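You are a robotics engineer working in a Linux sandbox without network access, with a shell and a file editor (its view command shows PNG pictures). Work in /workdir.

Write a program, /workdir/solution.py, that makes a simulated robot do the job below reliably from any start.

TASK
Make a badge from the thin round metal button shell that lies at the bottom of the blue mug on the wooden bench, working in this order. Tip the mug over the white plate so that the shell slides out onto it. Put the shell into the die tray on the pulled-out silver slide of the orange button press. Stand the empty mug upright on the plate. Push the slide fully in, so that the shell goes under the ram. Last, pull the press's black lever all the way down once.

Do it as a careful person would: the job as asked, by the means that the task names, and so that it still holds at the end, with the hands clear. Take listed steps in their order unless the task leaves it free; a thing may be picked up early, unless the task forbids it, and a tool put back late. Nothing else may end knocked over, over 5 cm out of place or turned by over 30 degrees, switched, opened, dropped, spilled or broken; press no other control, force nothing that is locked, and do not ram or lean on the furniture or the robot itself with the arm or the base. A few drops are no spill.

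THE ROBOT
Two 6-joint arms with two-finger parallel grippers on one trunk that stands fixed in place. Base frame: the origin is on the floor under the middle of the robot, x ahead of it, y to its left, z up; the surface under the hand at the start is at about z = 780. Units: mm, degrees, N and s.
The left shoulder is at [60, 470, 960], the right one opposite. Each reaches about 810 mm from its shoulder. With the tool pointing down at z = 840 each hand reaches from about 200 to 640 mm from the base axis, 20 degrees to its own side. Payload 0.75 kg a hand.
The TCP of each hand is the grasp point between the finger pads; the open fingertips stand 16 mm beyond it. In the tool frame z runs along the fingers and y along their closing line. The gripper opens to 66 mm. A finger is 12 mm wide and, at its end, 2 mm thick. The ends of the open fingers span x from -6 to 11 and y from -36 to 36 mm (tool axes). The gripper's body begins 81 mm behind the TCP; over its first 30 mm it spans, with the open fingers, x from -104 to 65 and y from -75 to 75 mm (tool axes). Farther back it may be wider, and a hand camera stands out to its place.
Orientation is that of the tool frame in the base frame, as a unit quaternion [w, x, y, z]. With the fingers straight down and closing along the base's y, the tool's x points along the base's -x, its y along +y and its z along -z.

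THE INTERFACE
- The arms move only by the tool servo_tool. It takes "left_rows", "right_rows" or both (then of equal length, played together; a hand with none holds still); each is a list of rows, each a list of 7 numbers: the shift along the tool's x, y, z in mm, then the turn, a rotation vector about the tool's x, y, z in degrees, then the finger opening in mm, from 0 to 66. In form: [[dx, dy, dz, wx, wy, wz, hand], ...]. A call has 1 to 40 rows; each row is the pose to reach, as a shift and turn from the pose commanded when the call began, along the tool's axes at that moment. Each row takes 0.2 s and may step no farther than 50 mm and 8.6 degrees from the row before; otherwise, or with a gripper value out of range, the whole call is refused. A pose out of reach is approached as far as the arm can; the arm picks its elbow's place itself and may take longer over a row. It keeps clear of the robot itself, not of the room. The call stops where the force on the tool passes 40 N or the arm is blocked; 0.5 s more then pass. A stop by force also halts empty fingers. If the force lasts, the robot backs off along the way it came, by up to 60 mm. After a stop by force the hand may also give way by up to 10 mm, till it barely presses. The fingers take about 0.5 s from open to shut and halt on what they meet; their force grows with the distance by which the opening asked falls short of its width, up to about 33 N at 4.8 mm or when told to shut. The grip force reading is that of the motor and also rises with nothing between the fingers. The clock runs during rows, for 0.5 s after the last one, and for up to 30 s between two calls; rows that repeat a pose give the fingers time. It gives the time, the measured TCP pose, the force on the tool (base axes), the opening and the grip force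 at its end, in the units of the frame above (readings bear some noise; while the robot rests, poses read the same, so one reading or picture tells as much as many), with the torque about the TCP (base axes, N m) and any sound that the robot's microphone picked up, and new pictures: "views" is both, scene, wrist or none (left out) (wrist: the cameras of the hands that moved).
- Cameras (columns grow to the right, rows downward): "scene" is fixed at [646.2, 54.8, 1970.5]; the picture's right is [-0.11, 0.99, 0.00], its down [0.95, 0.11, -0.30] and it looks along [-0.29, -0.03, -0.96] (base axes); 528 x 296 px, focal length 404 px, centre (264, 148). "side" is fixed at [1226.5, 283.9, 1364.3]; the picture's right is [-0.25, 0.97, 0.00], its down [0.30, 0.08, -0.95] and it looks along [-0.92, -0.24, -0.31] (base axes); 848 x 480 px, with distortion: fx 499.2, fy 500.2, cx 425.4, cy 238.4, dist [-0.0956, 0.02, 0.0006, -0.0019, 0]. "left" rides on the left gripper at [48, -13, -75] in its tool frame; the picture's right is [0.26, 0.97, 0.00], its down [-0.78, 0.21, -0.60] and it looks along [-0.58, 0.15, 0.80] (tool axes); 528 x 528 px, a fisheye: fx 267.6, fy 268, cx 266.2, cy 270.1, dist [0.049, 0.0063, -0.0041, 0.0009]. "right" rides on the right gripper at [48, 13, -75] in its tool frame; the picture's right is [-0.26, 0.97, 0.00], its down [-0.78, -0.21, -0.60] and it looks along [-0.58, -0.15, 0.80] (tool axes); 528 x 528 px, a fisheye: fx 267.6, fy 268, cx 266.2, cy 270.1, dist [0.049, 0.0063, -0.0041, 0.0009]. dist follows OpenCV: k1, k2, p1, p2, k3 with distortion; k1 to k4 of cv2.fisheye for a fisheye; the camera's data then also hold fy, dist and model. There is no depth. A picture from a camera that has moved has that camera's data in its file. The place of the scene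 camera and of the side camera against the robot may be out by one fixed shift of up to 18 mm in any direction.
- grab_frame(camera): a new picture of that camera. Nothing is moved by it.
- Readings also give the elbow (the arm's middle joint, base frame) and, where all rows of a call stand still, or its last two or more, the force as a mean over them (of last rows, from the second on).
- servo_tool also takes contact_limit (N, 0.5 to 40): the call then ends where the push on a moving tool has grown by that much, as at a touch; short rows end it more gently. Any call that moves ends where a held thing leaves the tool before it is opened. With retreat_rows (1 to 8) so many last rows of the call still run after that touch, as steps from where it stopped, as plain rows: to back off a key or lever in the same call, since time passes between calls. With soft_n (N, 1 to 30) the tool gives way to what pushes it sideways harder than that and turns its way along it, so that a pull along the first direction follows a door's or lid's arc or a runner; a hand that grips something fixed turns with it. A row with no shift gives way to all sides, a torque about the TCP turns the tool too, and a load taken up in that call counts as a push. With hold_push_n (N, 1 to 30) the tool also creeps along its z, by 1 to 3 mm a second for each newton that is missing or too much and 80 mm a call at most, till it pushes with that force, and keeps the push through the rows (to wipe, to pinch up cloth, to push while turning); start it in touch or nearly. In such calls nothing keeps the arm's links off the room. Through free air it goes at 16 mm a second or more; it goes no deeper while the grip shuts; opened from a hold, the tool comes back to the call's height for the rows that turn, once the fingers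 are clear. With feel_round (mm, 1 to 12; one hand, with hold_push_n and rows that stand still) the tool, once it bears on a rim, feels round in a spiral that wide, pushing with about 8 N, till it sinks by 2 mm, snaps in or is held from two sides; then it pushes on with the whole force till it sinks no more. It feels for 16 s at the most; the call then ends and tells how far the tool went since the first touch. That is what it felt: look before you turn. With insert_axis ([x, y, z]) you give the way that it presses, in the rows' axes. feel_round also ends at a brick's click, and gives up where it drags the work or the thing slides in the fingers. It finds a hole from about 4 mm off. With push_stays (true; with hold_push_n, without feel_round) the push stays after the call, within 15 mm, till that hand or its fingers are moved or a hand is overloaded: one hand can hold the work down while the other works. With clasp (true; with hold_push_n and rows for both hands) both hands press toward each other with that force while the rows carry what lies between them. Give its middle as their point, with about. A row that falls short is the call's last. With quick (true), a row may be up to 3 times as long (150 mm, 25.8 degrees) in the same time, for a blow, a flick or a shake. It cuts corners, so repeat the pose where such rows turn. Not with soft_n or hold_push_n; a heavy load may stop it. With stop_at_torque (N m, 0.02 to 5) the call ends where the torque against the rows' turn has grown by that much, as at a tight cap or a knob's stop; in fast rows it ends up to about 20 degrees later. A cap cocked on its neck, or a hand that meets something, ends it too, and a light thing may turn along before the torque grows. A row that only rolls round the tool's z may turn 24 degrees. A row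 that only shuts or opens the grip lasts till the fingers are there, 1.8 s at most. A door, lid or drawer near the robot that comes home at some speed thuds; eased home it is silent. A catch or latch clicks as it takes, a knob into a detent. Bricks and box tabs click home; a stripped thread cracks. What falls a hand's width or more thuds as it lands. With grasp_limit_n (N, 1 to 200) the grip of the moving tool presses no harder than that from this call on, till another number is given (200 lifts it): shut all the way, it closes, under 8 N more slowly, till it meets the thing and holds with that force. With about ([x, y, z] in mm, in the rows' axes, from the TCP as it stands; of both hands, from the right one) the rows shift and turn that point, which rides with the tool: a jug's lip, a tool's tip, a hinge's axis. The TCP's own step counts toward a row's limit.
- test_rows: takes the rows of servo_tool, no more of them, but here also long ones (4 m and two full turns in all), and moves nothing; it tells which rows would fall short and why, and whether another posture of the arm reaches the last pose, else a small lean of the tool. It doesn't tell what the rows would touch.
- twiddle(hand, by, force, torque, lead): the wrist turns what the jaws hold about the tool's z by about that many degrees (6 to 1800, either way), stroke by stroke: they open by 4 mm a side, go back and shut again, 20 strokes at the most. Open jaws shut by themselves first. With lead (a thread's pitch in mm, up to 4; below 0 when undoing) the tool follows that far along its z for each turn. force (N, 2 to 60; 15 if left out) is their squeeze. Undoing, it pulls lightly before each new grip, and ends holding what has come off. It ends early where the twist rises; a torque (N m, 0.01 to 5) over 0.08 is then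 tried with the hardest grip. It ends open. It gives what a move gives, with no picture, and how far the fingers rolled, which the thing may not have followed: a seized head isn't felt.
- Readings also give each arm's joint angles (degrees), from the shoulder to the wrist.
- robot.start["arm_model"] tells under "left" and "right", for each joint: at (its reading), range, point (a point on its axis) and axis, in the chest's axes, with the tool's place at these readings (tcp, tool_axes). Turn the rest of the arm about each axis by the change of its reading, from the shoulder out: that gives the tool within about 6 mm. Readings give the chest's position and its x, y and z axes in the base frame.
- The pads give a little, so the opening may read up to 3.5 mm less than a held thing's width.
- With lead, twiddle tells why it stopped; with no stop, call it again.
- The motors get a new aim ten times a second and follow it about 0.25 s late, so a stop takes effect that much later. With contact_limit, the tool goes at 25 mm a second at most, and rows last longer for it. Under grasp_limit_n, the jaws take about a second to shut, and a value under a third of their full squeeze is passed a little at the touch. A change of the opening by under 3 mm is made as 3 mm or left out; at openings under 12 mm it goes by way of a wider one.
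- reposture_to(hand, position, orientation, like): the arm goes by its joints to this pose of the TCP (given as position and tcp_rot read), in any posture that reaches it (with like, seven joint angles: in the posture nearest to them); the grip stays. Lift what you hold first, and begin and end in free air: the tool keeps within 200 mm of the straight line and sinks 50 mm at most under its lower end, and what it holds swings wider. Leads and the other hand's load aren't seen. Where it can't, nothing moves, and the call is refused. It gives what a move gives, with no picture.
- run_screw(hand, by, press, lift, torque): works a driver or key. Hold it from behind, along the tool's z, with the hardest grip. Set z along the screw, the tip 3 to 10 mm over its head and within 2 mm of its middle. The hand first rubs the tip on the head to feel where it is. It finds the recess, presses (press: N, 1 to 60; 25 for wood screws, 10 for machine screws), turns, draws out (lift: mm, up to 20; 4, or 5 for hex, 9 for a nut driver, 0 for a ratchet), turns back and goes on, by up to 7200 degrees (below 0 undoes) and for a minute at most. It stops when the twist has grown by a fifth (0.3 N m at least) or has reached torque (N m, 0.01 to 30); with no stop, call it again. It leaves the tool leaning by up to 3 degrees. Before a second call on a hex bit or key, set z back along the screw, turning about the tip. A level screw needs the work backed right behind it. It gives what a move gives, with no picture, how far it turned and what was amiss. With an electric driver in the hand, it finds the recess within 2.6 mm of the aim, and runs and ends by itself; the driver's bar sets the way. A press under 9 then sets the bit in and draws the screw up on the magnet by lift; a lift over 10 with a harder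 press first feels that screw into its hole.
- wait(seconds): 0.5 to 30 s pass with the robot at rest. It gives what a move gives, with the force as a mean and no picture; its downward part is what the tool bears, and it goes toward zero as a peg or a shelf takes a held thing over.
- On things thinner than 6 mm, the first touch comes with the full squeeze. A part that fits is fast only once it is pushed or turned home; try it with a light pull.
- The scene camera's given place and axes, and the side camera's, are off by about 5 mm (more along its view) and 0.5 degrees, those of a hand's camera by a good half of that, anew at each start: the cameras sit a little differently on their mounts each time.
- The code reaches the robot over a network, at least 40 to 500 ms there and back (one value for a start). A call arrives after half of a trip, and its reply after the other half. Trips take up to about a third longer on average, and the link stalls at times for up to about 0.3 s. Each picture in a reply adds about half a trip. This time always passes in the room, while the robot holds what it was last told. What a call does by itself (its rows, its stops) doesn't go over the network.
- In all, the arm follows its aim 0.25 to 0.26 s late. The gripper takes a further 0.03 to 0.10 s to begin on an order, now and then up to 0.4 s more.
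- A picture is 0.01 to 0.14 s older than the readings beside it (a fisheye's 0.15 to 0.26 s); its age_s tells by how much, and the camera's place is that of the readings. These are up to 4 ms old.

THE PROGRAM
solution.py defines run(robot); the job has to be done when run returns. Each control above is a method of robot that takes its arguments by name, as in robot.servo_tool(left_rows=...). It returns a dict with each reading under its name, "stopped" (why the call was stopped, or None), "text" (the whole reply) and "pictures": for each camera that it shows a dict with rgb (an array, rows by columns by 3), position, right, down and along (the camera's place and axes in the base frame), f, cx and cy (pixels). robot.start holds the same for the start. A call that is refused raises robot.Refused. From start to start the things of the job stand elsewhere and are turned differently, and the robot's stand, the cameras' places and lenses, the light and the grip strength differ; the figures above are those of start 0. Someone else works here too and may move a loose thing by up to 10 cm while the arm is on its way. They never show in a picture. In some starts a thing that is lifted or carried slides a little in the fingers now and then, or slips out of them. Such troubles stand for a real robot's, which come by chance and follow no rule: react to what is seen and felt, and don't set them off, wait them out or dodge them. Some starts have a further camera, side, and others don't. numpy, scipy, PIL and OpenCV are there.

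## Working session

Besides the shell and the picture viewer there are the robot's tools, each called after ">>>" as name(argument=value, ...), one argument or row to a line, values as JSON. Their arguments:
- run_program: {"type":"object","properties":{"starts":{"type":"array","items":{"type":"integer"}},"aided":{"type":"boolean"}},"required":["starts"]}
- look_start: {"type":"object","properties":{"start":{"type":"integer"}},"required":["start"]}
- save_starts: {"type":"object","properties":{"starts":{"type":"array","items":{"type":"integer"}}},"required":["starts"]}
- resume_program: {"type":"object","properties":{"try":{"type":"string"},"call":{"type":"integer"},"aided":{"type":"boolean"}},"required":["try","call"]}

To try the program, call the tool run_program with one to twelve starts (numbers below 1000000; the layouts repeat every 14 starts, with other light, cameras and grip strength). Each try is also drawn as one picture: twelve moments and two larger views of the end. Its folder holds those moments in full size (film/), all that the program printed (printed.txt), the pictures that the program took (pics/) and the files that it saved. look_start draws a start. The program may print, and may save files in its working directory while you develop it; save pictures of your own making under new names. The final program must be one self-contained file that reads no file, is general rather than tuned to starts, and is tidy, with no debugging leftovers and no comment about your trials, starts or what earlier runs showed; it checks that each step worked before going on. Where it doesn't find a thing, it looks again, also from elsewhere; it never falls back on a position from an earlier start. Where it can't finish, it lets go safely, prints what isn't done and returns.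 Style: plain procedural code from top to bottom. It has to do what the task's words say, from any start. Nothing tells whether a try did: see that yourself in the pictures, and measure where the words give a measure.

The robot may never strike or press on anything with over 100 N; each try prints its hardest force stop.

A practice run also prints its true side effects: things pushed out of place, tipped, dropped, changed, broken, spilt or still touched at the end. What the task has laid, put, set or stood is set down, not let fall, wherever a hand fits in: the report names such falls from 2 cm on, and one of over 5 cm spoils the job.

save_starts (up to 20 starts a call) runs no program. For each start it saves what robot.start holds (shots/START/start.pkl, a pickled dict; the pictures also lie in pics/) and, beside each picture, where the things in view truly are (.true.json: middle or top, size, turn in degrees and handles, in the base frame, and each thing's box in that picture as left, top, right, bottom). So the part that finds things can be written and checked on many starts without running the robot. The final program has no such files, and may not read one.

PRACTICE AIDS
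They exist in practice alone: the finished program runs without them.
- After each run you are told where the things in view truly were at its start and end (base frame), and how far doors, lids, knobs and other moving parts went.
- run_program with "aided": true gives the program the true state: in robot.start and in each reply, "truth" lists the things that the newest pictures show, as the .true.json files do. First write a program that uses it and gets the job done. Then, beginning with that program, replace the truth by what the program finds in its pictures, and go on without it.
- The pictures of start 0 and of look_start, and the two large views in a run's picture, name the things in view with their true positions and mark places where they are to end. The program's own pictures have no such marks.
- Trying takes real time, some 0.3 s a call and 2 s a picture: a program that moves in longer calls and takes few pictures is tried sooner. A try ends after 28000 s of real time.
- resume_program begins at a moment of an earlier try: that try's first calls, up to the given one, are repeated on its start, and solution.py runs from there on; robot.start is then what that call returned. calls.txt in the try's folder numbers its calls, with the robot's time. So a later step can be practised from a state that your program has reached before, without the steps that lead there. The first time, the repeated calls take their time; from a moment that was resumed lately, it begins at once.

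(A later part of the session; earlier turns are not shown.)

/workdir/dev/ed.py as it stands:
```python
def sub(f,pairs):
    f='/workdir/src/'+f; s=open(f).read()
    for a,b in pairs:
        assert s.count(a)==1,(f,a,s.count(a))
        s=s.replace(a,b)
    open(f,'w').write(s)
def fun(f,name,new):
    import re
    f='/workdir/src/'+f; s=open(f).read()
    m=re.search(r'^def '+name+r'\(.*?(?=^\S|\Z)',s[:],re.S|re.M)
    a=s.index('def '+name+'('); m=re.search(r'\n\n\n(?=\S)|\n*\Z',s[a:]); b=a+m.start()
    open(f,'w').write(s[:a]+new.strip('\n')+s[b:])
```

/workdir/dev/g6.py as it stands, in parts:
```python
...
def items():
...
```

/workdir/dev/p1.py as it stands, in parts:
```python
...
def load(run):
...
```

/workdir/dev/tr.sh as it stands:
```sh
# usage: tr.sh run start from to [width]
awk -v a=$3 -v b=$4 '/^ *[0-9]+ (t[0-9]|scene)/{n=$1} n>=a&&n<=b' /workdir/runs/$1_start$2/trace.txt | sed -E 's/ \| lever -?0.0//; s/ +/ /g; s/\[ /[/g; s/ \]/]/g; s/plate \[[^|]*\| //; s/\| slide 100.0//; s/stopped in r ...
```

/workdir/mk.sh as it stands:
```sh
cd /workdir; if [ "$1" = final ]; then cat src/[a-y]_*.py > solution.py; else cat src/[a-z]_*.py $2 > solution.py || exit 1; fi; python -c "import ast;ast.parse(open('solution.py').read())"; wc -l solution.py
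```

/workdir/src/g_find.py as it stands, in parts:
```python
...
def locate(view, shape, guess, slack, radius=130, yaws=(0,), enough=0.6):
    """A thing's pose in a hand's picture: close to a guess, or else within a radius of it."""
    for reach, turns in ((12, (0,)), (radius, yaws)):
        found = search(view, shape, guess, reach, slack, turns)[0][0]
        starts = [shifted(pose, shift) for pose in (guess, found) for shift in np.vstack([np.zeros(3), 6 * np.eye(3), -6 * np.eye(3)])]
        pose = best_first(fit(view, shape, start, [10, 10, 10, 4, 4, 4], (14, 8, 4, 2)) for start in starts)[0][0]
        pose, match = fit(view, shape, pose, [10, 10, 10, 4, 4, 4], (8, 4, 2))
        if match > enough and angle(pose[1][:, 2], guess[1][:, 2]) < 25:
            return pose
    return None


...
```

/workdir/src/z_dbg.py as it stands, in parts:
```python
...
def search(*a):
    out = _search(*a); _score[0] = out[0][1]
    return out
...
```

>>> run_program(
  starts=[7,8,10,3],
  aided=true,
)

```text
start 7: the program ran to its end; ended at 318 s after 154 calls; force stops 1, the hardest at 40 N; side effects: none; picture: runs/021_start7/film.png
truly, at the start (base frame, mm): mug middle [520.0, 298.0, 827.0], turned 90.0 degrees; dinner plate middle [506.0, 74.0, 792.0], turned -89.0 degrees; button shell middle [520.0, 280.0, 790.0], turned 90.0 degrees; button press die slide inside top [600.0, -200.0, 807.0], turned -90.0 degrees; button press die slide middle [591.0, -200.0, 808.0], slid to 100.0 (shut 0.0, open 100.0); button press lever middle [682.0, -200.0, 1065.0], turned to -0.0 degrees (shut 0.0, open 48.0)
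truly, at the end (base frame, mm): mug middle [500.0, 87.0, 834.0], turned 68.0 degrees; dinner plate middle [506.0, 74.0, 792.0], turned -89.0 degrees; button shell middle [702.0, -198.0, 810.0], turned -152.0 degrees; button press die slide inside top [700.0, -200.0, 807.0], turned -90.0 degrees; button press die slide middle [691.0, -200.0, 808.0], slid to 0.0 (shut 0.0, open 100.0); button press lever middle [682.0, -200.0, 1065.0], turned to -0.0 degrees (shut 0.0, open 48.0); pencil middle [661.0, 264.0, 783.0], turned -52.0 degrees; pencil middle [693.0, 264.0, 783.0], turned 89.0 degrees; button press ram middle [700.0, -200.0, 874.0], slid to 0.0 (shut 0.0, open 35.0); cupboard key middle [680.0, 407.0, 782.0], turned 180.0 degrees; button press middle [675.0, -200.0, 875.0], turned -90.0 degrees; pencil middle [732.0, 264.0, 783.0], turned 95.0 degrees; pencil middle [763.0, 264.0, 783.0], turned 82.0 degrees; pocket calculator middle [710.0, 490.0, 785.0], turned -86.0 degrees; block eraser middle [670.0, -370.0, 785.0], turned 100.0 degrees
truly, parts that move: button press die slide slides from 0 (shut) to 100 (open) mm: 100 at the start, -0 to 100 on the way, 0 at the end; button press lever turns from 0 (shut) to 48 (open) degrees: -0 at the start, -0 to 43.9 on the way, -0 at the end; button press ram slides from 0 (shut) to 35 (open) mm: 0 at the start, 0 to 30.4 on the way, 0 at the end; label printer power button slides from 0 (shut) to 3 (open) mm: -0 at the start, -0 to -0 on the way, -0 at the end; electric pencil sharpener shavings drawer slides from 0 (shut) to 55 (open) mm: 0 at the start, 0 to 0 on the way, 0 at the end
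fault no_pour
The badge is pressed.

start 8: the program ran to its end; ended at 157 s after 93 calls; force stops 0; side effects: none; picture: runs/021_start8/film.png
truly, at the start (base frame, mm): mug middle [470.0, 198.0, 827.0], turned 90.0 degrees; dinner plate middle [421.0, -66.0, 792.0], turned 172.0 degrees; button shell middle [470.0, 180.0, 790.0], turned 90.0 degrees; button press die slide inside top [550.0, -300.0, 807.0], turned -90.0 degrees; button press die slide middle [541.0, -300.0, 808.0], slid to 100.0 (shut 0.0, open 100.0); button press lever middle [632.0, -300.0, 1065.0], turned to -0.0 degrees (shut 0.0, open 48.0)
truly, at the end (base frame, mm): mug middle [475.0, 194.0, 827.0], turned 93.0 degrees; dinner plate middle [421.0, -66.0, 792.0], turned 172.0 degrees; button shell middle [474.0, -212.0, 797.0], turned -72.0 degrees; button press die slide inside top [550.0, -300.0, 807.0], turned -90.0 degrees; button press die slide middle [541.0, -300.0, 808.0], slid to 100.0 (shut 0.0, open 100.0); button press lever middle [632.0, -300.0, 1065.0], turned to -0.0 degrees (shut 0.0, open 48.0); pencil middle [611.0, 164.0, 783.0], turned -52.0 degrees; cupboard key middle [630.0, 307.0, 782.0], turned 180.0 degrees; button press ram middle [650.0, -300.0, 874.0], slid to 0.0 (shut 0.0, open 35.0); block eraser middle [620.0, -470.0, 785.0], turned 100.0 degrees; pencil middle [643.0, 164.0, 783.0], turned 89.0 degrees; glue stick middle [620.0, -600.0, 818.0], turned 90.0 degrees; button press middle [625.0, -300.0, 875.0], turned -90.0 degrees; glue stick middle [650.0, -550.0, 818.0], turned 90.0 degrees; pocket calculator middle [660.0, 390.0, 785.0], turned -86.0 degrees; pencil middle [682.0, 164.0, 783.0], turned 95.0 degrees
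truly, parts that move: button press die slide slides from 0 (shut) to 100 (open) mm: 100 at the start, 100 to 100 on the way, 100 at the end; button press lever turns from 0 (shut) to 48 (open) degrees: -0 at the start, -0 to -0 on the way, -0 at the end; button press ram slides from 0 (shut) to 35 (open) mm: 0 at the start, 0 to 0 on the way, 0 at the end; label printer power button slides from 0 (shut) to 3 (open) mm: -0 at the start, -0 to -0 on the way, -0 at the end; electric pencil sharpener shavings drawer slides from 0 (shut) to 55 (open) mm: 0 at the start, 0 to 0 on the way, 0 at the end
fault shell_bench
Stopped: can't find the shell. Not done: put it into the die tray, stand the mug on the plate, push the slide in, pull the lever down.

start 10: the program ran to its end; ended at 225 s after 127 calls; force stops 1, the hardest at 40 N; side effects: none; picture: runs/021_start10/film.png
truly, at the start (base frame, mm): mug middle [570.0, 248.0, 827.0], turned 90.0 degrees; dinner plate middle [543.0, -7.0, 792.0], turned -97.0 degrees; button shell middle [570.0, 230.0, 790.0], turned 90.0 degrees; button press die slide inside top [650.0, -250.0, 807.0], turned -90.0 degrees; button press die slide middle [641.0, -250.0, 808.0], slid to 100.0 (shut 0.0, open 100.0); button press lever middle [732.0, -250.0, 1065.0], turned to -0.0 degrees (shut 0.0, open 48.0)
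truly, at the end (base frame, mm): mug middle [548.0, 9.0, 834.0], turned 79.0 degrees; dinner plate middle [544.0, -7.0, 792.0], turned -97.0 degrees; button shell middle [751.0, -250.0, 810.0], turned -114.0 degrees; button press die slide inside top [750.0, -250.0, 807.0], turned -90.0 degrees; button press die slide middle [741.0, -250.0, 808.0], slid to 0.0 (shut 0.0, open 100.0); button press lever middle [732.0, -250.0, 1065.0], turned to -0.0 degrees (shut 0.0, open 48.0); pencil middle [711.0, 214.0, 783.0], turned -52.0 degrees; button press ram middle [750.0, -250.0, 874.0], slid to 0.0 (shut 0.0, open 35.0); pencil middle [743.0, 214.0, 783.0], turned 89.0 degrees; button press middle [725.0, -250.0, 875.0], turned -90.0 degrees; cupboard key middle [730.0, 357.0, 782.0], turned 180.0 degrees; pencil middle [782.0, 214.0, 783.0], turned 95.0 degrees; pencil middle [813.0, 214.0, 783.0], turned 82.0 degrees; pocket calculator middle [760.0, 440.0, 785.0], turned -86.0 degrees; block eraser middle [720.0, -420.0, 785.0], turned 100.0 degrees
truly, parts that move: button press die slide slides from 0 (shut) to 100 (open) mm: 100 at the start, -0 to 100 on the way, 0 at the end; button press lever turns from 0 (shut) to 48 (open) degrees: -0 at the start, -0 to 43.9 on the way, -0 at the end; button press ram slides from 0 (shut) to 35 (open) mm: 0 at the start, 0 to 30.4 on the way, 0 at the end; electric pencil sharpener shavings drawer slides from 0 (shut) to 55 (open) mm: 0 at the start, 0 to 0 on the way, 0 at the end; label printer power button slides from 0 (shut) to 3 (open) mm: -0 at the start, -0 to -0 on the way, -0 at the end
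fault plate_unseen
The badge is pressed.

start 3: the program ran to its end; ended at 254 s after 147 calls; force stops 1, the hardest at 40 N; side effects: none; picture: runs/021_start3/film.png
truly, at the start (base frame, mm): mug middle [520.0, 248.0, 827.0], turned 90.0 degrees; dinner plate middle [470.0, 3.0, 792.0], turned 77.0 degrees; button shell middle [520.0, 230.0, 790.0], turned 90.0 degrees; button press die slide inside top [600.0, -250.0, 807.0], turned -90.0 degrees; button press die slide middle [591.0, -250.0, 808.0], slid to 100.0 (shut 0.0, open 100.0); button press lever middle [682.0, -250.0, 1065.0], turned to -0.0 degrees (shut 0.0, open 48.0)
truly, at the end (base frame, mm): mug middle [471.0, 13.0, 834.0], turned 72.0 degrees; dinner plate middle [470.0, 3.0, 792.0], turned 77.0 degrees; button shell middle [702.0, -249.0, 810.0], turned -150.0 degrees; button press die slide inside top [700.0, -250.0, 807.0], turned -90.0 degrees; button press die slide middle [691.0, -250.0, 808.0], slid to 0.0 (shut 0.0, open 100.0); button press lever middle [682.0, -250.0, 1065.0], turned to -0.0 degrees (shut 0.0, open 48.0); pencil middle [661.0, 214.0, 783.0], turned -52.0 degrees; button press ram middle [700.0, -250.0, 874.0], slid to 0.0 (shut 0.0, open 35.0); pencil middle [693.0, 214.0, 783.0], turned 89.0 degrees; button press middle [675.0, -250.0, 875.0], turned -90.0 degrees; cupboard key middle [680.0, 357.0, 782.0], turned 180.0 degrees; pencil middle [732.0, 214.0, 783.0], turned 95.0 degrees; pencil middle [763.0, 214.0, 783.0], turned 82.0 degrees; block eraser middle [670.0, -420.0, 785.0], turned 100.0 degrees
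truly, parts that move: button press die slide slides from 0 (shut) to 100 (open) mm: 100 at the start, -0 to 100 on the way, 0 at the end; button press lever turns from 0 (shut) to 48 (open) degrees: -0 at the start, -0 to 43.9 on the way, -0 at the end; button press ram slides from 0 (shut) to 35 (open) mm: 0 at the start, 0 to 30.5 on the way, 0 at the end; label printer print button slides from 0 (shut) to 3 (open) mm: -0 at the start, -0 to -0 on the way, -0 at the end; label printer power button slides from 0 (shut) to 3 (open) mm: -0 at the start, -0 to -0 on the way, -0 at the end; electric pencil sharpener shavings drawer slides from 0 (shut) to 55 (open) mm: 0 at the start, 0 to 0 on the way, 0 at the end
fault mug_drop
The badge is pressed.
```

```bash
cd /workdir && sh dev/tr.sh 021 8 55 78 150 | cut -c1-130; python - <<'E'
import pickle
L=pickle.load(open('runs/021_start8/log2.pkl','rb'))
print([ (c.get('n'),w) for w,r,c in L if r.get('pictures') and c.get('n',0)>55])
E
sh dev/tr.sh 021 10 0 200 150 | grep -A6 FAULT | grep -v TRUE | cut -c1-140
```

```text
 55 t96 r take_shell/move [397 -46 815] err [0.4 0.8 0.2] 1d g66.0 F[-1 -3 -8] q[51 32 101 0 12 -1] 
 56 t98 r take_shell/lower [397 -46 807] err [0.7 1.5 6.] 1d g66.0 F[0 1 13] q[51 33 102 0 10 -1] 
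 57 t100 r take_shell/set_grip [396 -45 807] g54.2 F[-3 -1 9] q[52 33 102 3 10 -4] 
 58 t102 r take_shell/move [396 -47 848] err [0. -2. -3.5] 1d g54.2 F[1 -1 -10] q[51 27 101 1 16 -2] 
 59 scene load_press
 TRUE mug [483, 197, 875] y92 t7 z820 | shell [397, -42, 832] y-70 t179 z828 
 fit press s0.64 m0.70 [546.3 -293.1 807.2] n[-0. 0.] yaw 1
 FAULT at lay_shell
 60 t105 r f/move [467 -194 870] err [0.4 -0.4 2.3] 1d g54.2 F[12 8 -7] q[29 19 111 40 21 -59] 
 61 t106 r _drop/set_grip [467 -195 871] g66.0 F[12 7 -6] q[29 19 111 41 21 -60] 
 62 t108 r f/_drop [467 -195 871] g66.0 F[7 5 -8] q[29 18 112 41 21 -60] 
 63 t110 r lay_shell/move [526 -311 887] err [1.8 2.7 3.1] 0d g7.3 F[-12 -2 2] q[11 18 109 43 29 -69] 
 64 t111 r measure_shell/look [527 -311 887] g0.0 F[-7 -1 2] q[11 18 109 43 29 -69] 
 TRUE mug [483, 198, 874] y92 t7 z820 | shell [474, -212, 797] y-72 t150 z778 
 65 t112 r seek/move [513 -323 942] err [-0.9 0.8 1.6] 1d g65.8 F[7 2 -8] q[10 10 109 37 35 -62] 
 66 t114 r travel/move [412 -350 970] err [-0.5 0.3 0.2] 0d g65.8 F[13 4 -1] q[19 -7 118 0 49 1] 
 67 t115 r seek/look [412 -350 970] g65.8 F[13 3 -1] q[19 -7 118 -1 49 1] 
 TRUE mug [483, 198, 874] y92 t7 z819 | shell [474, -212, 797] y-72 t150 z778 
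 fit shell s0.37 m1.00 [518.2 -294.8 786.8] n[42. -0.] yaw 1
 fit shell s0.93 m0.99 [473.7 -212.7 794.] n[3. -29.] yaw 3
 68 t118 r travel/move [380 -261 970] err [-1.2 -0.6 0.5] 0d g65.8 F[-9 -7 -4] q[33 -5 115 0 50 0] 
 69 t119 r seek/look [380 -261 971] g65.8 F[-9 -7 -4] q[33 -5 115 0 50 0] 
 TRUE mug [483, 198, 874] y92 t7 z819 | shell [474, -212, 797] y-72 t150 z778 
 fit shell s0.92 m0.88 [473.3 -214.6 795.8] n[7. -29.] yaw 4
 fit shell s0.96 m0.88 [473.3 -214.6 795.8] n[7. -29.] yaw 4
 70 t121 r travel/move [433 -291 969] err [-1.6 -1. -1.1] 0d g65.8 F[-12 -4 -3] q[26 1 109 0 50 0] 
 71 t122 r seek/look [433 -291 969] g65.8 F[-10 -3 -4] q[26 1 109 0 50 0] 
 TRUE mug [483, 198, 873] y92 t7 z819 | shell [474, -212, 797] y-72 t150 z778 
 fit shell s0.17 m0.15 [599.4 -231.9 794.3] n[-3. -6.] yaw 0
 fit shell s0.94 m0.96 [472.2 -214.8 797.] n[2. -29.] yaw 4
 72 t124 r travel/move [420 -431 972] err [1.9 -0.4 1.5] 1d g65.8 F[14 3 1] q[6 -9 120 1 48 -1] 
 73 t125 r seek/look [419 -432 972] g65.8 F[13 2 1] q[6 -9 120 1 49 -1] 
 TRUE mug [483, 198, 873] y92 t8 z819 | shell [474, -212, 797] y-72 t150 z778 
 fit shell s0.10 m0.15 [590.2 -390.1 791.3] n[-3. -6.] yaw 0
 fit shell s0.45 m0.36 [536. -283. 784.4] n[12. -5.] yaw -1
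 74 t127 r travel/move [366 -426 971] err [-1.9 -1.5 1.1] 1d g65.8 F[13 0 -1] q[8 -19 129 0 49 0] 
 75 t128 r seek/look [365 -426 971] g65.8 F[12 1 -1] q[8 -19 129 0 49 1] 
 TRUE mug [483, 198, 873] y92 t8 z818 | shell [474, -212, 797] y-72 t150 z778 
 fit shell s0.02 m0.00 [456.6 -411.4 789.5] n[0. 0.] yaw 0
 fit shell s0.55 m0.97 [473.5 -210.3 792.9] n[2. -26.] yaw 2
 76 scene load_press/find_shell
 TRUE mug [483, 198, 873] y92 t8 z818 | shell [474, -212, 797] y-72 t150 z778 
 fit shell s1.00 m1.00 [908.3 -64.1 789.4] n[0. -0.] yaw 12
 77 t130 l let_go/move [486 249 923] err [0.2 0.2 0.7] 0d g8.3 F[-1 -1 -15] q[40 14 126 62 -37 -27] 
 78 t132 l carry_mug/move [486 251 882] err [-0.1 -0.1 -0.3] 0d g8.3 F[3 -2 5] q[40 20 127 55 -41 -18] 
[(59, 'load_press'), (64, 'measure_shell/look'), (67, 'seek/look'), (69, 'seek/look'), (71, 'seek/look'), (73, 'seek/look'), (75, 'seek/look'), (76, 'load_press/find_shell'), (87, 'set_mug_down/look')]
FAULT plate_unseen
 fit filled_mug s0.74 m0.74 [584.9 238.4 780.1] n[-0. 0.] yaw 93
 fit plate s1.00 m1.00 [553.7 0.9 780.6] n[0. -0.] yaw 0
 fit press s0.73 m0.76 [659.4 -240.2 807.2] n[0. -0.] yaw -0
 1 t6 r travel/move [548 -284 969] err [1.2 -0.5 -0.7] 0d g65.9 F[-15 -6 -2] q[21 21 81 0 58 0] 
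 2 t7 r seek/look [549 -284 970] g65.9 F[-16 -7 -1] q[21 21 81 0 58 0] 
--
 FAULT at spot
 fit plate s0.91 m0.91 [541.3 -8.8 780.5] n[0. -0.] yaw 0
 28 t46 l carry_mug/move [564 299 887] err [-0. 0.5 3.3] 0d g8.5 F[15 -9 -12] q[30 26 115 61 -37 -29] 
 29 t47 r seek/move [597 -295 932] err [-2.2 0. -8.5] 1d g65.9 F[20 5 -4] q[11 27 84 29 45 -51] 
 30 t49 r travel/move [473 -71 967] err [-2.7 -0.1 -3.5] 1d g65.9 F[-17 -17 -6] q[44 32 63 0 65 -1] 
 31 t50 r seek/look [473 -70 967] g65.9 F[-17 -17 -5] q[44 32 63 0 65 -1] 
--
 FAULT at find_press
101 t169 r seek/move [494 -246 938] err [-3.6 -2.2 -2.4] 1d g65.8 F[1 0 -11] q[34 14 101 -25 42 -40] 
102 t172 r travel/move [510 -299 972] err [1.1 2.1 1.9] 0d g65.8 F[6 4 -4] q[21 13 93 0 54 0] 
103 t173 r seek/look [510 -299 972] g65.8 F[10 4 -4] q[21 13 93 0 54 0] 
 fit press s0.54 m0.69 [647. -249. 806.9] n[-0. -0.] yaw -0
 CAL [647.4 -248.8 807.] n[-0. -0.] yaw -0 d[0.2 0.4 -0.8 -0.5 2.2 4.5]
```

```bash
cd /workdir && python - <<'E'
exec(open('dev/ed.py').read())
sub('g_find.py',[("guess[1][:, 2]) < 25:","guess[1][:, 2]) < 34:")])
E
cp -r src dev/src_v3; sh mk.sh; cat > dev/stats.py <<'E'
import sys,glob,re,collections
for f in sorted(glob.glob(f'/workdir/runs/{sys.argv[1]}_*/trace.txt')):
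    T=open(f).read().split('\n'); who=None; out=[]; n=0; t=0; ups=[]; cnt=collections.Counter(); low=[]
    for l in T:
        m=re.match(r'\s*(\d+) (?:t(\d+) [lr] |scene )(\S+)',l)
        if m:
            n,who=int(m.group(1)),m.group(3); t=m.group(2) or t
            if who.endswith('look'): cnt[who]+=1
            if 'stopped' in l and 'ease_slide' not in who: out.append(f'STOP {n}:{who}')
            if 'heard' in l and 'ease_slide' not in who: out.append(f"{n}:{who} {l[l.index('heard'):][:20]}")
            if 'out of reach' in l: out.append(f'{n}:{who} reach')
            continue
        m=re.match(r'\s+fit (\S*) s(\S+) m(\S+)',l)
        if m:
            k=float(m.group(3)); name=m.group(1)
            lim={'press':.6,'mug':.72,'shell':.6,'shell_face':.8,'plate':.7,'filled_mug':.58}.get(name,0)
            if who and ('measure_mug' in who or 'align_scene' in who): lim=.5
            if k<lim and not (who or '').startswith('check_slide'): low.append(f'{n}:{name}{k}')
        if 'INTRAY' in l: out.append(re.sub(r'\s+',' ',l.strip()[7:]))
        m=re.search(r'fit mug.* up \[\s*(\S+)\s+(\S+)\s+(\S+?)\s*\]',l)
        if m: ups.append(float(m.group(3)))
        if 'Traceback' in l: out.append('CRASH')
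    norm={'seek/look':3,'survey_press/look':1,'come_up_to_mug/look':2,'measure_mug/look':6,'take_shell/look':2,'measure_shell/look':2,'load_press/look':1,'set_mug_down/look':1,'push_slide/look':1,'check_slide/look':1}
    extra={k:v for k,v in cnt.items() if v>norm.get(k,0)}
    print(f.split('/')[-2][9:],f'n{n} t{t} up{ups[0]:.0f}>{ups[-1]:.0f}' if ups else '',out,low or '',extra or '')
E
```

```text
1298 solution.py
```

>>> run_program(
  starts=[50007,50008,50009,50010,50011,50012,50013,50014,50015,50016,50017,50018],
)

```text
start 50007: the program ran to its end; ended at 199 s after 111 calls; force stops 0; side effects: none; picture: runs/022_start50007/film.png
truly, at the start (base frame, mm): mug middle [470.0, 298.0, 827.0], turned 90.0 degrees; dinner plate middle [445.0, 57.0, 792.0], turned 5.0 degrees; button shell middle [470.0, 280.0, 790.0], turned 90.0 degrees; button press die slide inside top [550.0, -200.0, 807.0], turned -90.0 degrees; button press die slide middle [541.0, -200.0, 808.0], slid to 100.0 (shut 0.0, open 100.0); button press lever middle [632.0, -200.0, 1065.0], turned to -0.0 degrees (shut 0.0, open 48.0)
truly, at the end (base frame, mm): mug middle [442.0, 65.0, 834.0], turned 77.0 degrees; dinner plate middle [445.0, 57.0, 792.0], turned 5.0 degrees; button shell middle [653.0, -198.0, 810.0], turned -55.0 degrees; button press die slide inside top [650.0, -200.0, 807.0], turned -90.0 degrees; button press die slide middle [641.0, -200.0, 808.0], slid to 0.0 (shut 0.0, open 100.0); button press lever middle [632.0, -200.0, 1065.0], turned to -0.0 degrees (shut 0.0, open 48.0); pencil middle [611.0, 264.0, 783.0], turned -52.0 degrees; button press ram middle [650.0, -200.0, 874.0], slid to 0.0 (shut 0.0, open 35.0); pencil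 middle [643.0, 264.0, 783.0], turned 89.0 degrees; cupboard key middle [630.0, 407.0, 782.0], turned 180.0 degrees; button press middle [625.0, -200.0, 875.0], turned -90.0 degrees; pencil middle [682.0, 264.0, 783.0], turned 95.0 degrees; pencil middle [713.0, 264.0, 783.0], turned 82.0 degrees; pocket calculator middle [660.0, 490.0, 785.0], turned -86.0 degrees; block eraser middle [620.0, -370.0, 785.0], turned 100.0 degrees
truly, parts that move: button press die slide slides from 0 (shut) to 100 (open) mm: 100 at the start, -0 to 100 on the way, 0 at the end; button press lever turns from 0 (shut) to 48 (open) degrees: -0 at the start, -0 to 43.9 on the way, -0 at the end; button press ram slides from 0 (shut) to 35 (open) mm: 0 at the start, 0 to 30.4 on the way, 0 at the end; label printer power button slides from 0 (shut) to 3 (open) mm: -0 at the start, -0 to -0 on the way, -0 at the end; electric pencil sharpener shavings drawer slides from 0 (shut) to 55 (open) mm: 0 at the start, 0 to 0 on the way, 0 at the end
The badge is pressed.

start 50008: the program ran to its end; ended at 213 s after 115 calls; force stops 1, the hardest at 40 N; side effects: none; picture: runs/022_start50008/film.png
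truly, at the start (base frame, mm): mug middle [470.0, 248.0, 827.0], turned 90.0 degrees; dinner plate middle [422.0, 12.0, 792.0], turned -3.0 degrees; button shell middle [470.0, 230.0, 790.0], turned 90.0 degrees; button press die slide inside top [550.0, -250.0, 807.0], turned -90.0 degrees; button press die slide middle [541.0, -250.0, 808.0], slid to 100.0 (shut 0.0, open 100.0); button press lever middle [632.0, -250.0, 1065.0], turned to -0.0 degrees (shut 0.0, open 48.0)
truly, at the end (base frame, mm): mug middle [425.0, 26.0, 834.0], turned 67.0 degrees; dinner plate middle [423.0, 12.0, 792.0], turned -3.0 degrees; button shell middle [651.0, -250.0, 810.0], turned -152.0 degrees; button press die slide inside top [650.0, -250.0, 807.0], turned -90.0 degrees; button press die slide middle [641.0, -250.0, 808.0], slid to 0.0 (shut 0.0, open 100.0); button press lever middle [632.0, -250.0, 1065.0], turned to -0.0 degrees (shut 0.0, open 48.0); pencil middle [611.0, 214.0, 783.0], turned -52.0 degrees; button press ram middle [650.0, -250.0, 874.0], slid to 0.0 (shut 0.0, open 35.0); pencil middle [643.0, 214.0, 783.0], turned 89.0 degrees; button press middle [625.0, -250.0, 875.0], turned -90.0 degrees; cupboard key middle [630.0, 357.0, 782.0], turned 180.0 degrees; pencil middle [682.0, 214.0, 783.0], turned 95.0 degrees; pencil middle [713.0, 214.0, 783.0], turned 82.0 degrees; pocket calculator middle [660.0, 440.0, 785.0], turned -86.0 degrees; block eraser middle [620.0, -420.0, 785.0], turned 100.0 degrees
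truly, parts that move: button press die slide slides from 0 (shut) to 100 (open) mm: 100 at the start, -0 to 100 on the way, 0 at the end; button press lever turns from 0 (shut) to 48 (open) degrees: -0 at the start, -0 to 43.9 on the way, -0 at the end; button press ram slides from 0 (shut) to 35 (open) mm: 0 at the start, 0 to 30.4 on the way, 0 at the end; label printer print button slides from 0 (shut) to 3 (open) mm: -0 at the start, -0 to -0 on the way, -0 at the end; label printer power button slides from 0 (shut) to 3 (open) mm: -0 at the start, -0 to -0 on the way, -0 at the end; electric pencil sharpener shavings drawer slides from 0 (shut) to 55 (open) mm: 0 at the start, 0 to 0 on the way, 0 at the end
The badge is pressed.

start 50009: the program ran to its end; ended at 220 s after 123 calls; force stops 0; side effects: none; picture: runs/022_start50009/film.png
truly, at the start (base frame, mm): mug middle [520.0, 248.0, 827.0], turned 90.0 degrees; dinner plate middle [480.0, 9.0, 792.0], turned 93.0 degrees; button shell middle [520.0, 230.0, 790.0], turned 90.0 degrees; button press die slide inside top [600.0, -250.0, 807.0], turned -90.0 degrees; button press die slide middle [591.0, -250.0, 808.0], slid to 100.0 (shut 0.0, open 100.0); button press lever middle [682.0, -250.0, 1065.0], turned to -0.0 degrees (shut 0.0, open 48.0)
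truly, at the end (base frame, mm): mug middle [487.0, 26.0, 834.0], turned 65.0 degrees; dinner plate middle [481.0, 10.0, 792.0], turned 92.0 degrees; button shell middle [703.0, -249.0, 810.0], turned -145.0 degrees; button press die slide inside top [700.0, -250.0, 807.0], turned -90.0 degrees; button press die slide middle [691.0, -250.0, 808.0], slid to 0.0 (shut 0.0, open 100.0); button press lever middle [682.0, -250.0, 1065.0], turned to -0.0 degrees (shut 0.0, open 48.0); pencil middle [661.0, 214.0, 783.0], turned -52.0 degrees; button press ram middle [700.0, -250.0, 874.0], slid to 0.0 (shut 0.0, open 35.0); pencil middle [693.0, 214.0, 783.0], turned 89.0 degrees; cupboard key middle [680.0, 357.0, 782.0], turned 180.0 degrees; button press middle [675.0, -250.0, 875.0], turned -90.0 degrees; pencil middle [732.0, 214.0, 783.0], turned 95.0 degrees; pencil middle [763.0, 214.0, 783.0], turned 82.0 degrees; pocket calculator middle [710.0, 440.0, 785.0], turned -86.0 degrees; block eraser middle [670.0, -420.0, 785.0], turned 100.0 degrees
truly, parts that move: button press die slide slides from 0 (shut) to 100 (open) mm: 100 at the start, -0 to 100 on the way, 0 at the end; button press lever turns from 0 (shut) to 48 (open) degrees: -0 at the start, -0 to 43.9 on the way, -0 at the end; button press ram slides from 0 (shut) to 35 (open) mm: 0 at the start, 0 to 30.4 on the way, 0 at the end; label printer power button slides from 0 (shut) to 3 (open) mm: -0 at the start, -0 to -0 on the way, -0 at the end; electric pencil sharpener shavings drawer slides from 0 (shut) to 55 (open) mm: 0 at the start, 0 to 0 on the way, 0 at the end
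The badge is pressed.

start 50010: the program ran to its end; ended at 237 s after 111 calls; force stops 1, the hardest at 40 N; side effects: none; picture: runs/022_start50010/film.png
truly, at the start (base frame, mm): mug middle [520.0, 198.0, 827.0], turned 90.0 degrees; dinner plate middle [459.0, -63.0, 792.0], turned -82.0 degrees; button shell middle [520.0, 180.0, 790.0], turned 90.0 degrees; button press die slide inside top [600.0, -300.0, 807.0], turned -90.0 degrees; button press die slide middle [591.0, -300.0, 808.0], slid to 100.0 (shut 0.0, open 100.0); button press lever middle [682.0, -300.0, 1065.0], turned to -0.0 degrees (shut 0.0, open 48.0)
truly, at the end (base frame, mm): mug middle [465.0, -44.0, 834.0], turned 57.0 degrees; dinner plate middle [459.0, -63.0, 792.0], turned -82.0 degrees; button shell middle [701.0, -299.0, 810.0], turned -162.0 degrees; button press die slide inside top [700.0, -300.0, 807.0], turned -90.0 degrees; button press die slide middle [691.0, -300.0, 808.0], slid to 0.0 (shut 0.0, open 100.0); button press lever middle [682.0, -300.0, 1065.0], turned to -0.0 degrees (shut 0.0, open 48.0); pencil middle [661.0, 164.0, 783.0], turned -52.0 degrees; button press ram middle [700.0, -300.0, 874.0], slid to 0.0 (shut 0.0, open 35.0); pencil middle [693.0, 164.0, 783.0], turned 89.0 degrees; button press middle [675.0, -300.0, 875.0], turned -90.0 degrees; cupboard key middle [680.0, 307.0, 782.0], turned 180.0 degrees; pencil middle [732.0, 164.0, 783.0], turned 95.0 degrees; pencil middle [763.0, 164.0, 783.0], turned 82.0 degrees; block eraser middle [670.0, -470.0, 785.0], turned 100.0 degrees
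truly, parts that move: button press die slide slides from 0 (shut) to 100 (open) mm: 100 at the start, -0 to 100 on the way, 0 at the end; button press lever turns from 0 (shut) to 48 (open) degrees: -0 at the start, -0 to 43.9 on the way, -0 at the end; button press ram slides from 0 (shut) to 35 (open) mm: 0 at the start, 0 to 30.5 on the way, 0 at the end; label printer power button slides from 0 (shut) to 3 (open) mm: -0 at the start, -0 to -0 on the way, -0 at the end; electric pencil sharpener shavings drawer slides from 0 (shut) to 55 (open) mm: 0 at the start, 0 to 0 on the way, 0 at the end
The badge is pressed.

start 50011: the program ran to its end; ended at 209 s after 120 calls; force stops 1, the hardest at 40 N; side effects: none; picture: runs/022_start50011/film.png
truly, at the start (base frame, mm): mug middle [520.0, 248.0, 827.0], turned 90.0 degrees; dinner plate middle [470.0, 3.0, 792.0], turned 77.0 degrees; button shell middle [520.0, 230.0, 790.0], turned 90.0 degrees; button press die slide inside top [600.0, -250.0, 807.0], turned -90.0 degrees; button press die slide middle [591.0, -250.0, 808.0], slid to 100.0 (shut 0.0, open 100.0); button press lever middle [682.0, -250.0, 1065.0], turned to -0.0 degrees (shut 0.0, open 48.0)
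truly, at the end (base frame, mm): mug middle [472.0, 20.0, 834.0], turned 67.0 degrees; dinner plate middle [470.0, 3.0, 792.0], turned 77.0 degrees; button shell middle [702.0, -248.0, 810.0], turned -117.0 degrees; button press die slide inside top [700.0, -250.0, 807.0], turned -90.0 degrees; button press die slide middle [691.0, -250.0, 808.0], slid to 0.0 (shut 0.0, open 100.0); button press lever middle [682.0, -250.0, 1065.0], turned to -0.0 degrees (shut 0.0, open 48.0); pencil middle [661.0, 214.0, 783.0], turned -52.0 degrees; button press ram middle [700.0, -250.0, 874.0], slid to 0.0 (shut 0.0, open 35.0); pencil middle [693.0, 214.0, 783.0], turned 89.0 degrees; button press middle [675.0, -250.0, 875.0], turned -90.0 degrees; cupboard key middle [680.0, 357.0, 782.0], turned 180.0 degrees; pencil middle [732.0, 214.0, 783.0], turned 95.0 degrees; pencil middle [763.0, 214.0, 783.0], turned 82.0 degrees; block eraser middle [670.0, -420.0, 785.0], turned 100.0 degrees; pocket calculator middle [710.0, 440.0, 785.0], turned -86.0 degrees
truly, parts that move: button press die slide slides from 0 (shut) to 100 (open) mm: 100 at the start, -0 to 100 on the way, 0 at the end; button press lever turns from 0 (shut) to 48 (open) degrees: -0 at the start, -0 to 43.9 on the way, -0 at the end; button press ram slides from 0 (shut) to 35 (open) mm: 0 at the start, 0 to 30.5 on the way, 0 at the end; label printer power button slides from 0 (shut) to 3 (open) mm: -0 at the start, -0 to -0 on the way, -0 at the end; electric pencil sharpener shavings drawer slides from 0 (shut) to 55 (open) mm: 0 at the start, 0 to 0 on the way, 0 at the end
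The badge is pressed.

start 50012: the program ran to its end; ended at 206 s after 113 calls; force stops 0; side effects: none; picture: runs/022_start50012/film.png
truly, at the start (base frame, mm): mug middle [520.0, 298.0, 827.0], turned 90.0 degrees; dinner plate middle [461.0, 37.0, 792.0], turned 177.0 degrees; button shell middle [520.0, 280.0, 790.0], turned 90.0 degrees; button press die slide inside top [600.0, -200.0, 807.0], turned -90.0 degrees; button press die slide middle [591.0, -200.0, 808.0], slid to 100.0 (shut 0.0, open 100.0); button press lever middle [682.0, -200.0, 1065.0], turned to -0.0 degrees (shut 0.0, open 48.0)
truly, at the end (base frame, mm): mug middle [458.0, 38.0, 834.0], turned 79.0 degrees; dinner plate middle [461.0, 37.0, 792.0], turned 177.0 degrees; button shell middle [702.0, -199.0, 810.0], turned -144.0 degrees; button press die slide inside top [700.0, -200.0, 807.0], turned -90.0 degrees; button press die slide middle [691.0, -200.0, 808.0], slid to 0.0 (shut 0.0, open 100.0); button press lever middle [682.0, -200.0, 1065.0], turned to -0.0 degrees (shut 0.0, open 48.0); button press ram middle [700.0, -200.0, 874.0], slid to 0.0 (shut 0.0, open 35.0); pencil middle [661.0, 264.0, 783.0], turned -52.0 degrees; button press middle [675.0, -200.0, 875.0], turned -90.0 degrees; pencil middle [693.0, 264.0, 783.0], turned 89.0 degrees; pencil middle [732.0, 264.0, 783.0], turned 95.0 degrees; cupboard key middle [680.0, 407.0, 782.0], turned 180.0 degrees; block eraser middle [670.0, -370.0, 785.0], turned 100.0 degrees; pencil middle [763.0, 264.0, 783.0], turned 82.0 degrees
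truly, parts that move: button press die slide slides from 0 (shut) to 100 (open) mm: 100 at the start, -0 to 100 on the way, 0 at the end; button press lever turns from 0 (shut) to 48 (open) degrees: -0 at the start, -0 to 43.9 on the way, -0 at the end; button press ram slides from 0 (shut) to 35 (open) mm: 0 at the start, 0 to 30.4 on the way, 0 at the end; label printer power button slides from 0 (shut) to 3 (open) mm: -0 at the start, -0 to -0 on the way, -0 at the end; electric pencil sharpener shavings drawer slides from 0 (shut) to 55 (open) mm: 0 at the start, 0 to 0 on the way, 0 at the end
The badge is pressed.

start 50013: the program ran to its end; ended at 224 s after 118 calls; force stops 1, the hardest at 40 N; side effects: none; picture: runs/022_start50013/film.png
truly, at the start (base frame, mm): mug middle [470.0, 248.0, 827.0], turned 90.0 degrees; dinner plate middle [430.0, -12.0, 792.0], turned -84.0 degrees; button shell middle [470.0, 230.0, 790.0], turned 90.0 degrees; button press die slide inside top [550.0, -250.0, 807.0], turned -90.0 degrees; button press die slide middle [541.0, -250.0, 808.0], slid to 100.0 (shut 0.0, open 100.0); button press lever middle [632.0, -250.0, 1065.0], turned to -0.0 degrees (shut 0.0, open 48.0)
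truly, at the end (base frame, mm): mug middle [438.0, 1.0, 834.0], turned 74.0 degrees; dinner plate middle [430.0, -12.0, 792.0], turned -84.0 degrees; button shell middle [652.0, -249.0, 810.0], turned -173.0 degrees; button press die slide inside top [650.0, -250.0, 807.0], turned -90.0 degrees; button press die slide middle [641.0, -250.0, 808.0], slid to 0.1 (shut 0.0, open 100.0); button press lever middle [632.0, -250.0, 1065.0], turned to -0.0 degrees (shut 0.0, open 48.0); pencil middle [611.0, 214.0, 783.0], turned -52.0 degrees; pencil middle [643.0, 214.0, 783.0], turned 89.0 degrees; button press ram middle [650.0, -250.0, 874.0], slid to 0.0 (shut 0.0, open 35.0); cupboard key middle [630.0, 357.0, 782.0], turned 180.0 degrees; pencil middle [682.0, 214.0, 783.0], turned 95.0 degrees; button press middle [625.0, -250.0, 875.0], turned -90.0 degrees; pencil middle [713.0, 214.0, 783.0], turned 82.0 degrees; pocket calculator middle [660.0, 440.0, 785.0], turned -86.0 degrees; block eraser middle [620.0, -420.0, 785.0], turned 100.0 degrees
truly, parts that move: button press die slide slides from 0 (shut) to 100 (open) mm: 100 at the start, -0 to 100 on the way, 0.1 at the end; button press lever turns from 0 (shut) to 48 (open) degrees: -0 at the start, -0 to 43.9 on the way, -0 at the end; button press ram slides from 0 (shut) to 35 (open) mm: 0 at the start, 0 to 30.5 on the way, 0 at the end; label printer power button slides from 0 (shut) to 3 (open) mm: -0 at the start, -0 to -0 on the way, -0 at the end; electric pencil sharpener shavings drawer slides from 0 (shut) to 55 (open) mm: 0 at the start, 0 to 0 on the way, 0 at the end
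The badge is pressed.

start 50014: the program ran to its end; ended at 209 s after 120 calls; force stops 0; side effects: none; picture: runs/022_start50014/film.png
truly, at the start (base frame, mm): mug middle [470.0, 248.0, 827.0], turned 90.0 degrees; dinner plate middle [437.0, -31.0, 792.0], turned -93.0 degrees; button shell middle [470.0, 230.0, 790.0], turned 90.0 degrees; button press die slide inside top [550.0, -250.0, 807.0], turned -90.0 degrees; button press die slide middle [541.0, -250.0, 808.0], slid to 100.0 (shut 0.0, open 100.0); button press lever middle [632.0, -250.0, 1065.0], turned to -0.0 degrees (shut 0.0, open 48.0)
truly, at the end (base frame, mm): mug middle [442.0, -18.0, 834.0], turned 86.0 degrees; dinner plate middle [437.0, -31.0, 792.0], turned -93.0 degrees; button shell middle [652.0, -248.0, 810.0], turned -160.0 degrees; button press die slide inside top [650.0, -250.0, 807.0], turned -90.0 degrees; button press die slide middle [641.0, -250.0, 808.0], slid to 0.0 (shut 0.0, open 100.0); button press lever middle [632.0, -250.0, 1065.0], turned to -0.0 degrees (shut 0.0, open 48.0); pencil middle [611.0, 214.0, 783.0], turned -52.0 degrees; button press ram middle [650.0, -250.0, 874.0], slid to 0.0 (shut 0.0, open 35.0); pencil middle [643.0, 214.0, 783.0], turned 89.0 degrees; button press middle [625.0, -250.0, 875.0], turned -90.0 degrees; pencil middle [682.0, 214.0, 783.0], turned 95.0 degrees; cupboard key middle [630.0, 357.0, 782.0], turned 180.0 degrees; pencil middle [713.0, 214.0, 783.0], turned 82.0 degrees; block eraser middle [620.0, -420.0, 785.0], turned 100.0 degrees
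truly, parts that move: button press die slide slides from 0 (shut) to 100 (open) mm: 100 at the start, -0 to 100 on the way, 0 at the end; button press lever turns from 0 (shut) to 48 (open) degrees: -0 at the start, -0 to 43.9 on the way, -0 at the end; button press ram slides from 0 (shut) to 35 (open) mm: 0 at the start, 0 to 30.4 on the way, 0 at the end; label printer power button slides from 0 (shut) to 3 (open) mm: -0 at the start, -0 to -0 on the way, -0 at the end; electric pencil sharpener shavings drawer slides from 0 (shut) to 55 (open) mm: 0 at the start, 0 to 0 on the way, 0 at the end
The badge is pressed.

start 50015: the program ran to its end; ended at 235 s after 116 calls; force stops 1, the hardest at 40 N; side effects: none; picture: runs/022_start50015/film.png
truly, at the start (base frame, mm): mug middle [520.0, 298.0, 827.0], turned 90.0 degrees; dinner plate middle [506.0, 74.0, 792.0], turned -89.0 degrees; button shell middle [520.0, 280.0, 790.0], turned 90.0 degrees; button press die slide inside top [600.0, -200.0, 807.0], turned -90.0 degrees; button press die slide middle [591.0, -200.0, 808.0], slid to 100.0 (shut 0.0, open 100.0); button press lever middle [682.0, -200.0, 1065.0], turned to -0.0 degrees (shut 0.0, open 48.0)
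truly, at the end (base frame, mm): mug middle [507.0, 81.0, 834.0], turned 84.0 degrees; dinner plate middle [506.0, 74.0, 792.0], turned -89.0 degrees; button shell middle [703.0, -199.0, 810.0], turned -170.0 degrees; button press die slide inside top [700.0, -200.0, 807.0], turned -90.0 degrees; button press die slide middle [691.0, -200.0, 808.0], slid to 0.0 (shut 0.0, open 100.0); button press lever middle [682.0, -200.0, 1065.0], turned to -0.0 degrees (shut 0.0, open 48.0); pencil middle [661.0, 264.0, 783.0], turned -52.0 degrees; pencil middle [693.0, 264.0, 783.0], turned 89.0 degrees; button press ram middle [700.0, -200.0, 874.0], slid to 0.0 (shut 0.0, open 35.0); cupboard key middle [680.0, 407.0, 782.0], turned 180.0 degrees; pencil middle [732.0, 264.0, 783.0], turned 95.0 degrees; button press middle [675.0, -200.0, 875.0], turned -90.0 degrees; pencil middle [763.0, 264.0, 783.0], turned 82.0 degrees; pocket calculator middle [710.0, 490.0, 785.0], turned -86.0 degrees; block eraser middle [670.0, -370.0, 785.0], turned 100.0 degrees
truly, parts that move: button press die slide slides from 0 (shut) to 100 (open) mm: 100 at the start, -0 to 100 on the way, 0 at the end; button press lever turns from 0 (shut) to 48 (open) degrees: -0 at the start, -0 to 43.9 on the way, -0 at the end; button press ram slides from 0 (shut) to 35 (open) mm: 0 at the start, 0 to 30.4 on the way, 0 at the end; label printer power button slides from 0 (shut) to 3 (open) mm: -0 at the start, -0 to -0 on the way, -0 at the end; electric pencil sharpener shavings drawer slides from 0 (shut) to 55 (open) mm: 0 at the start, 0 to 0 on the way, 0 at the end
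The badge is pressed.

start 50016: the program ran to its end; ended at 215 s after 123 calls; force stops 0; side effects: none; picture: runs/022_start50016/film.png
truly, at the start (base frame, mm): mug middle [470.0, 198.0, 827.0], turned 90.0 degrees; dinner plate middle [421.0, -66.0, 792.0], turned 172.0 degrees; button shell middle [470.0, 180.0, 790.0], turned 90.0 degrees; button press die slide inside top [550.0, -300.0, 807.0], turned -90.0 degrees; button press die slide middle [541.0, -300.0, 808.0], slid to 100.0 (shut 0.0, open 100.0); button press lever middle [632.0, -300.0, 1065.0], turned to -0.0 degrees (shut 0.0, open 48.0)
truly, at the end (base frame, mm): mug middle [429.0, -56.0, 834.0], turned 83.0 degrees; dinner plate middle [421.0, -66.0, 792.0], turned 172.0 degrees; button shell middle [652.0, -300.0, 810.0], turned -152.0 degrees; button press die slide inside top [650.0, -300.0, 807.0], turned -90.0 degrees; button press die slide middle [641.0, -300.0, 808.0], slid to 0.0 (shut 0.0, open 100.0); button press lever middle [632.0, -300.0, 1065.0], turned to -0.0 degrees (shut 0.0, open 48.0); pencil middle [611.0, 164.0, 783.0], turned -52.0 degrees; button press ram middle [650.0, -300.0, 874.0], slid to 0.0 (shut 0.0, open 35.0); pencil middle [643.0, 164.0, 783.0], turned 89.0 degrees; button press middle [625.0, -300.0, 875.0], turned -90.0 degrees; cupboard key middle [630.0, 307.0, 782.0], turned 180.0 degrees; pencil middle [682.0, 164.0, 783.0], turned 95.0 degrees; pencil middle [713.0, 164.0, 783.0], turned 82.0 degrees; block eraser middle [620.0, -470.0, 785.0], turned 100.0 degrees; pocket calculator middle [660.0, 390.0, 785.0], turned -86.0 degrees
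truly, parts that move: button press die slide slides from 0 (shut) to 100 (open) mm: 100 at the start, -0 to 100 on the way, 0 at the end; button press lever turns from 0 (shut) to 48 (open) degrees: -0 at the start, -0 to 43.9 on the way, -0 at the end; button press ram slides from 0 (shut) to 35 (open) mm: 0 at the start, 0 to 30.4 on the way, 0 at the end; label printer power button slides from 0 (shut) to 3 (open) mm: -0 at the start, -0 to -0 on the way, -0 at the end; electric pencil sharpener shavings drawer slides from 0 (shut) to 55 (open) mm: 0 at the start, 0 to 0 on the way, 0 at the end
The badge is pressed.

start 50017: the program ran to its end; ended at 218 s after 117 calls; force stops 0; side effects: none; picture: runs/022_start50017/film.png
truly, at the start (base frame, mm): mug middle [470.0, 248.0, 827.0], turned 90.0 degrees; dinner plate middle [424.0, 5.0, 792.0], turned 84.0 degrees; button shell middle [470.0, 230.0, 790.0], turned 90.0 degrees; button press die slide inside top [550.0, -250.0, 807.0], turned -90.0 degrees; button press die slide middle [541.0, -250.0, 808.0], slid to 100.0 (shut 0.0, open 100.0); button press lever middle [632.0, -250.0, 1065.0], turned to -0.0 degrees (shut 0.0, open 48.0)
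truly, at the end (base frame, mm): mug middle [425.0, 13.0, 834.0], turned 75.0 degrees; dinner plate middle [424.0, 5.0, 792.0], turned 84.0 degrees; button shell middle [653.0, -248.0, 810.0], turned -63.0 degrees; button press die slide inside top [650.0, -250.0, 807.0], turned -90.0 degrees; button press die slide middle [641.0, -250.0, 808.0], slid to 0.0 (shut 0.0, open 100.0); button press lever middle [632.0, -250.0, 1065.0], turned to -0.0 degrees (shut 0.0, open 48.0); pencil middle [611.0, 214.0, 783.0], turned -52.0 degrees; button press ram middle [650.0, -250.0, 874.0], slid to 0.0 (shut 0.0, open 35.0); pencil middle [643.0, 214.0, 783.0], turned 89.0 degrees; button press middle [625.0, -250.0, 875.0], turned -90.0 degrees; cupboard key middle [630.0, 357.0, 782.0], turned 180.0 degrees; pencil middle [682.0, 214.0, 783.0], turned 95.0 degrees; pencil middle [713.0, 214.0, 783.0], turned 82.0 degrees; block eraser middle [620.0, -420.0, 785.0], turned 100.0 degrees; pocket calculator middle [660.0, 440.0, 785.0], turned -86.0 degrees
truly, parts that move: button press die slide slides from 0 (shut) to 100 (open) mm: 100 at the start, -0 to 100 on the way, 0 at the end; button press lever turns from 0 (shut) to 48 (open) degrees: -0 at the start, -0 to 43.9 on the way, -0 at the end; button press ram slides from 0 (shut) to 35 (open) mm: 0 at the start, 0 to 30.5 on the way, 0 at the end; label printer power button slides from 0 (shut) to 3 (open) mm: -0 at the start, -0 to -0 on the way, -0 at the end; electric pencil sharpener shavings drawer slides from 0 (shut) to 55 (open) mm: 0 at the start, 0 to 0 on the way, 0 at the end
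The badge is pressed.

start 50018: the program ran to its end; ended at 215 s after 119 calls; force stops 1, the hardest at 40 N; side effects: none; picture: runs/022_start50018/film.png
truly, at the start (base frame, mm): mug middle [570.0, 248.0, 827.0], turned 90.0 degrees; dinner plate middle [543.0, -7.0, 792.0], turned -97.0 degrees; button shell middle [570.0, 230.0, 790.0], turned 90.0 degrees; button press die slide inside top [650.0, -250.0, 807.0], turned -90.0 degrees; button press die slide middle [641.0, -250.0, 808.0], slid to 100.0 (shut 0.0, open 100.0); button press lever middle [732.0, -250.0, 1065.0], turned to -0.0 degrees (shut 0.0, open 48.0)
truly, at the end (base frame, mm): mug middle [543.0, 17.0, 834.0], turned 82.0 degrees; dinner plate middle [543.0, -7.0, 792.0], turned -97.0 degrees; button shell middle [752.0, -248.0, 810.0], turned -152.0 degrees; button press die slide inside top [750.0, -250.0, 807.0], turned -90.0 degrees; button press die slide middle [741.0, -250.0, 808.0], slid to 0.0 (shut 0.0, open 100.0); button press lever middle [732.0, -250.0, 1065.0], turned to -0.0 degrees (shut 0.0, open 48.0); pencil middle [711.0, 214.0, 783.0], turned -52.0 degrees; button press ram middle [750.0, -250.0, 874.0], slid to 0.0 (shut 0.0, open 35.0); pencil middle [743.0, 214.0, 783.0], turned 89.0 degrees; button press middle [725.0, -250.0, 875.0], turned -90.0 degrees; cupboard key middle [730.0, 357.0, 782.0], turned 180.0 degrees; pencil middle [782.0, 214.0, 783.0], turned 95.0 degrees; pencil middle [813.0, 214.0, 783.0], turned 82.0 degrees; pocket calculator middle [760.0, 440.0, 785.0], turned -86.0 degrees; block eraser middle [720.0, -420.0, 785.0], turned 100.0 degrees
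truly, parts that move: button press die slide slides from 0 (shut) to 100 (open) mm: 100 at the start, -0 to 100 on the way, 0 at the end; button press lever turns from 0 (shut) to 48 (open) degrees: -0 at the start, -0 to 43.9 on the way, -0 at the end; button press ram slides from 0 (shut) to 35 (open) mm: 0 at the start, 0 to 30.4 on the way, 0 at the end; label printer power button slides from 0 (shut) to 3 (open) mm: -0 at the start, -0 to -0 on the way, -0 at the end; electric pencil sharpener shavings drawer slides from 0 (shut) to 55 (open) mm: 0 at the start, 0 to 0 on the way, 0 at the end
The badge is pressed.
```

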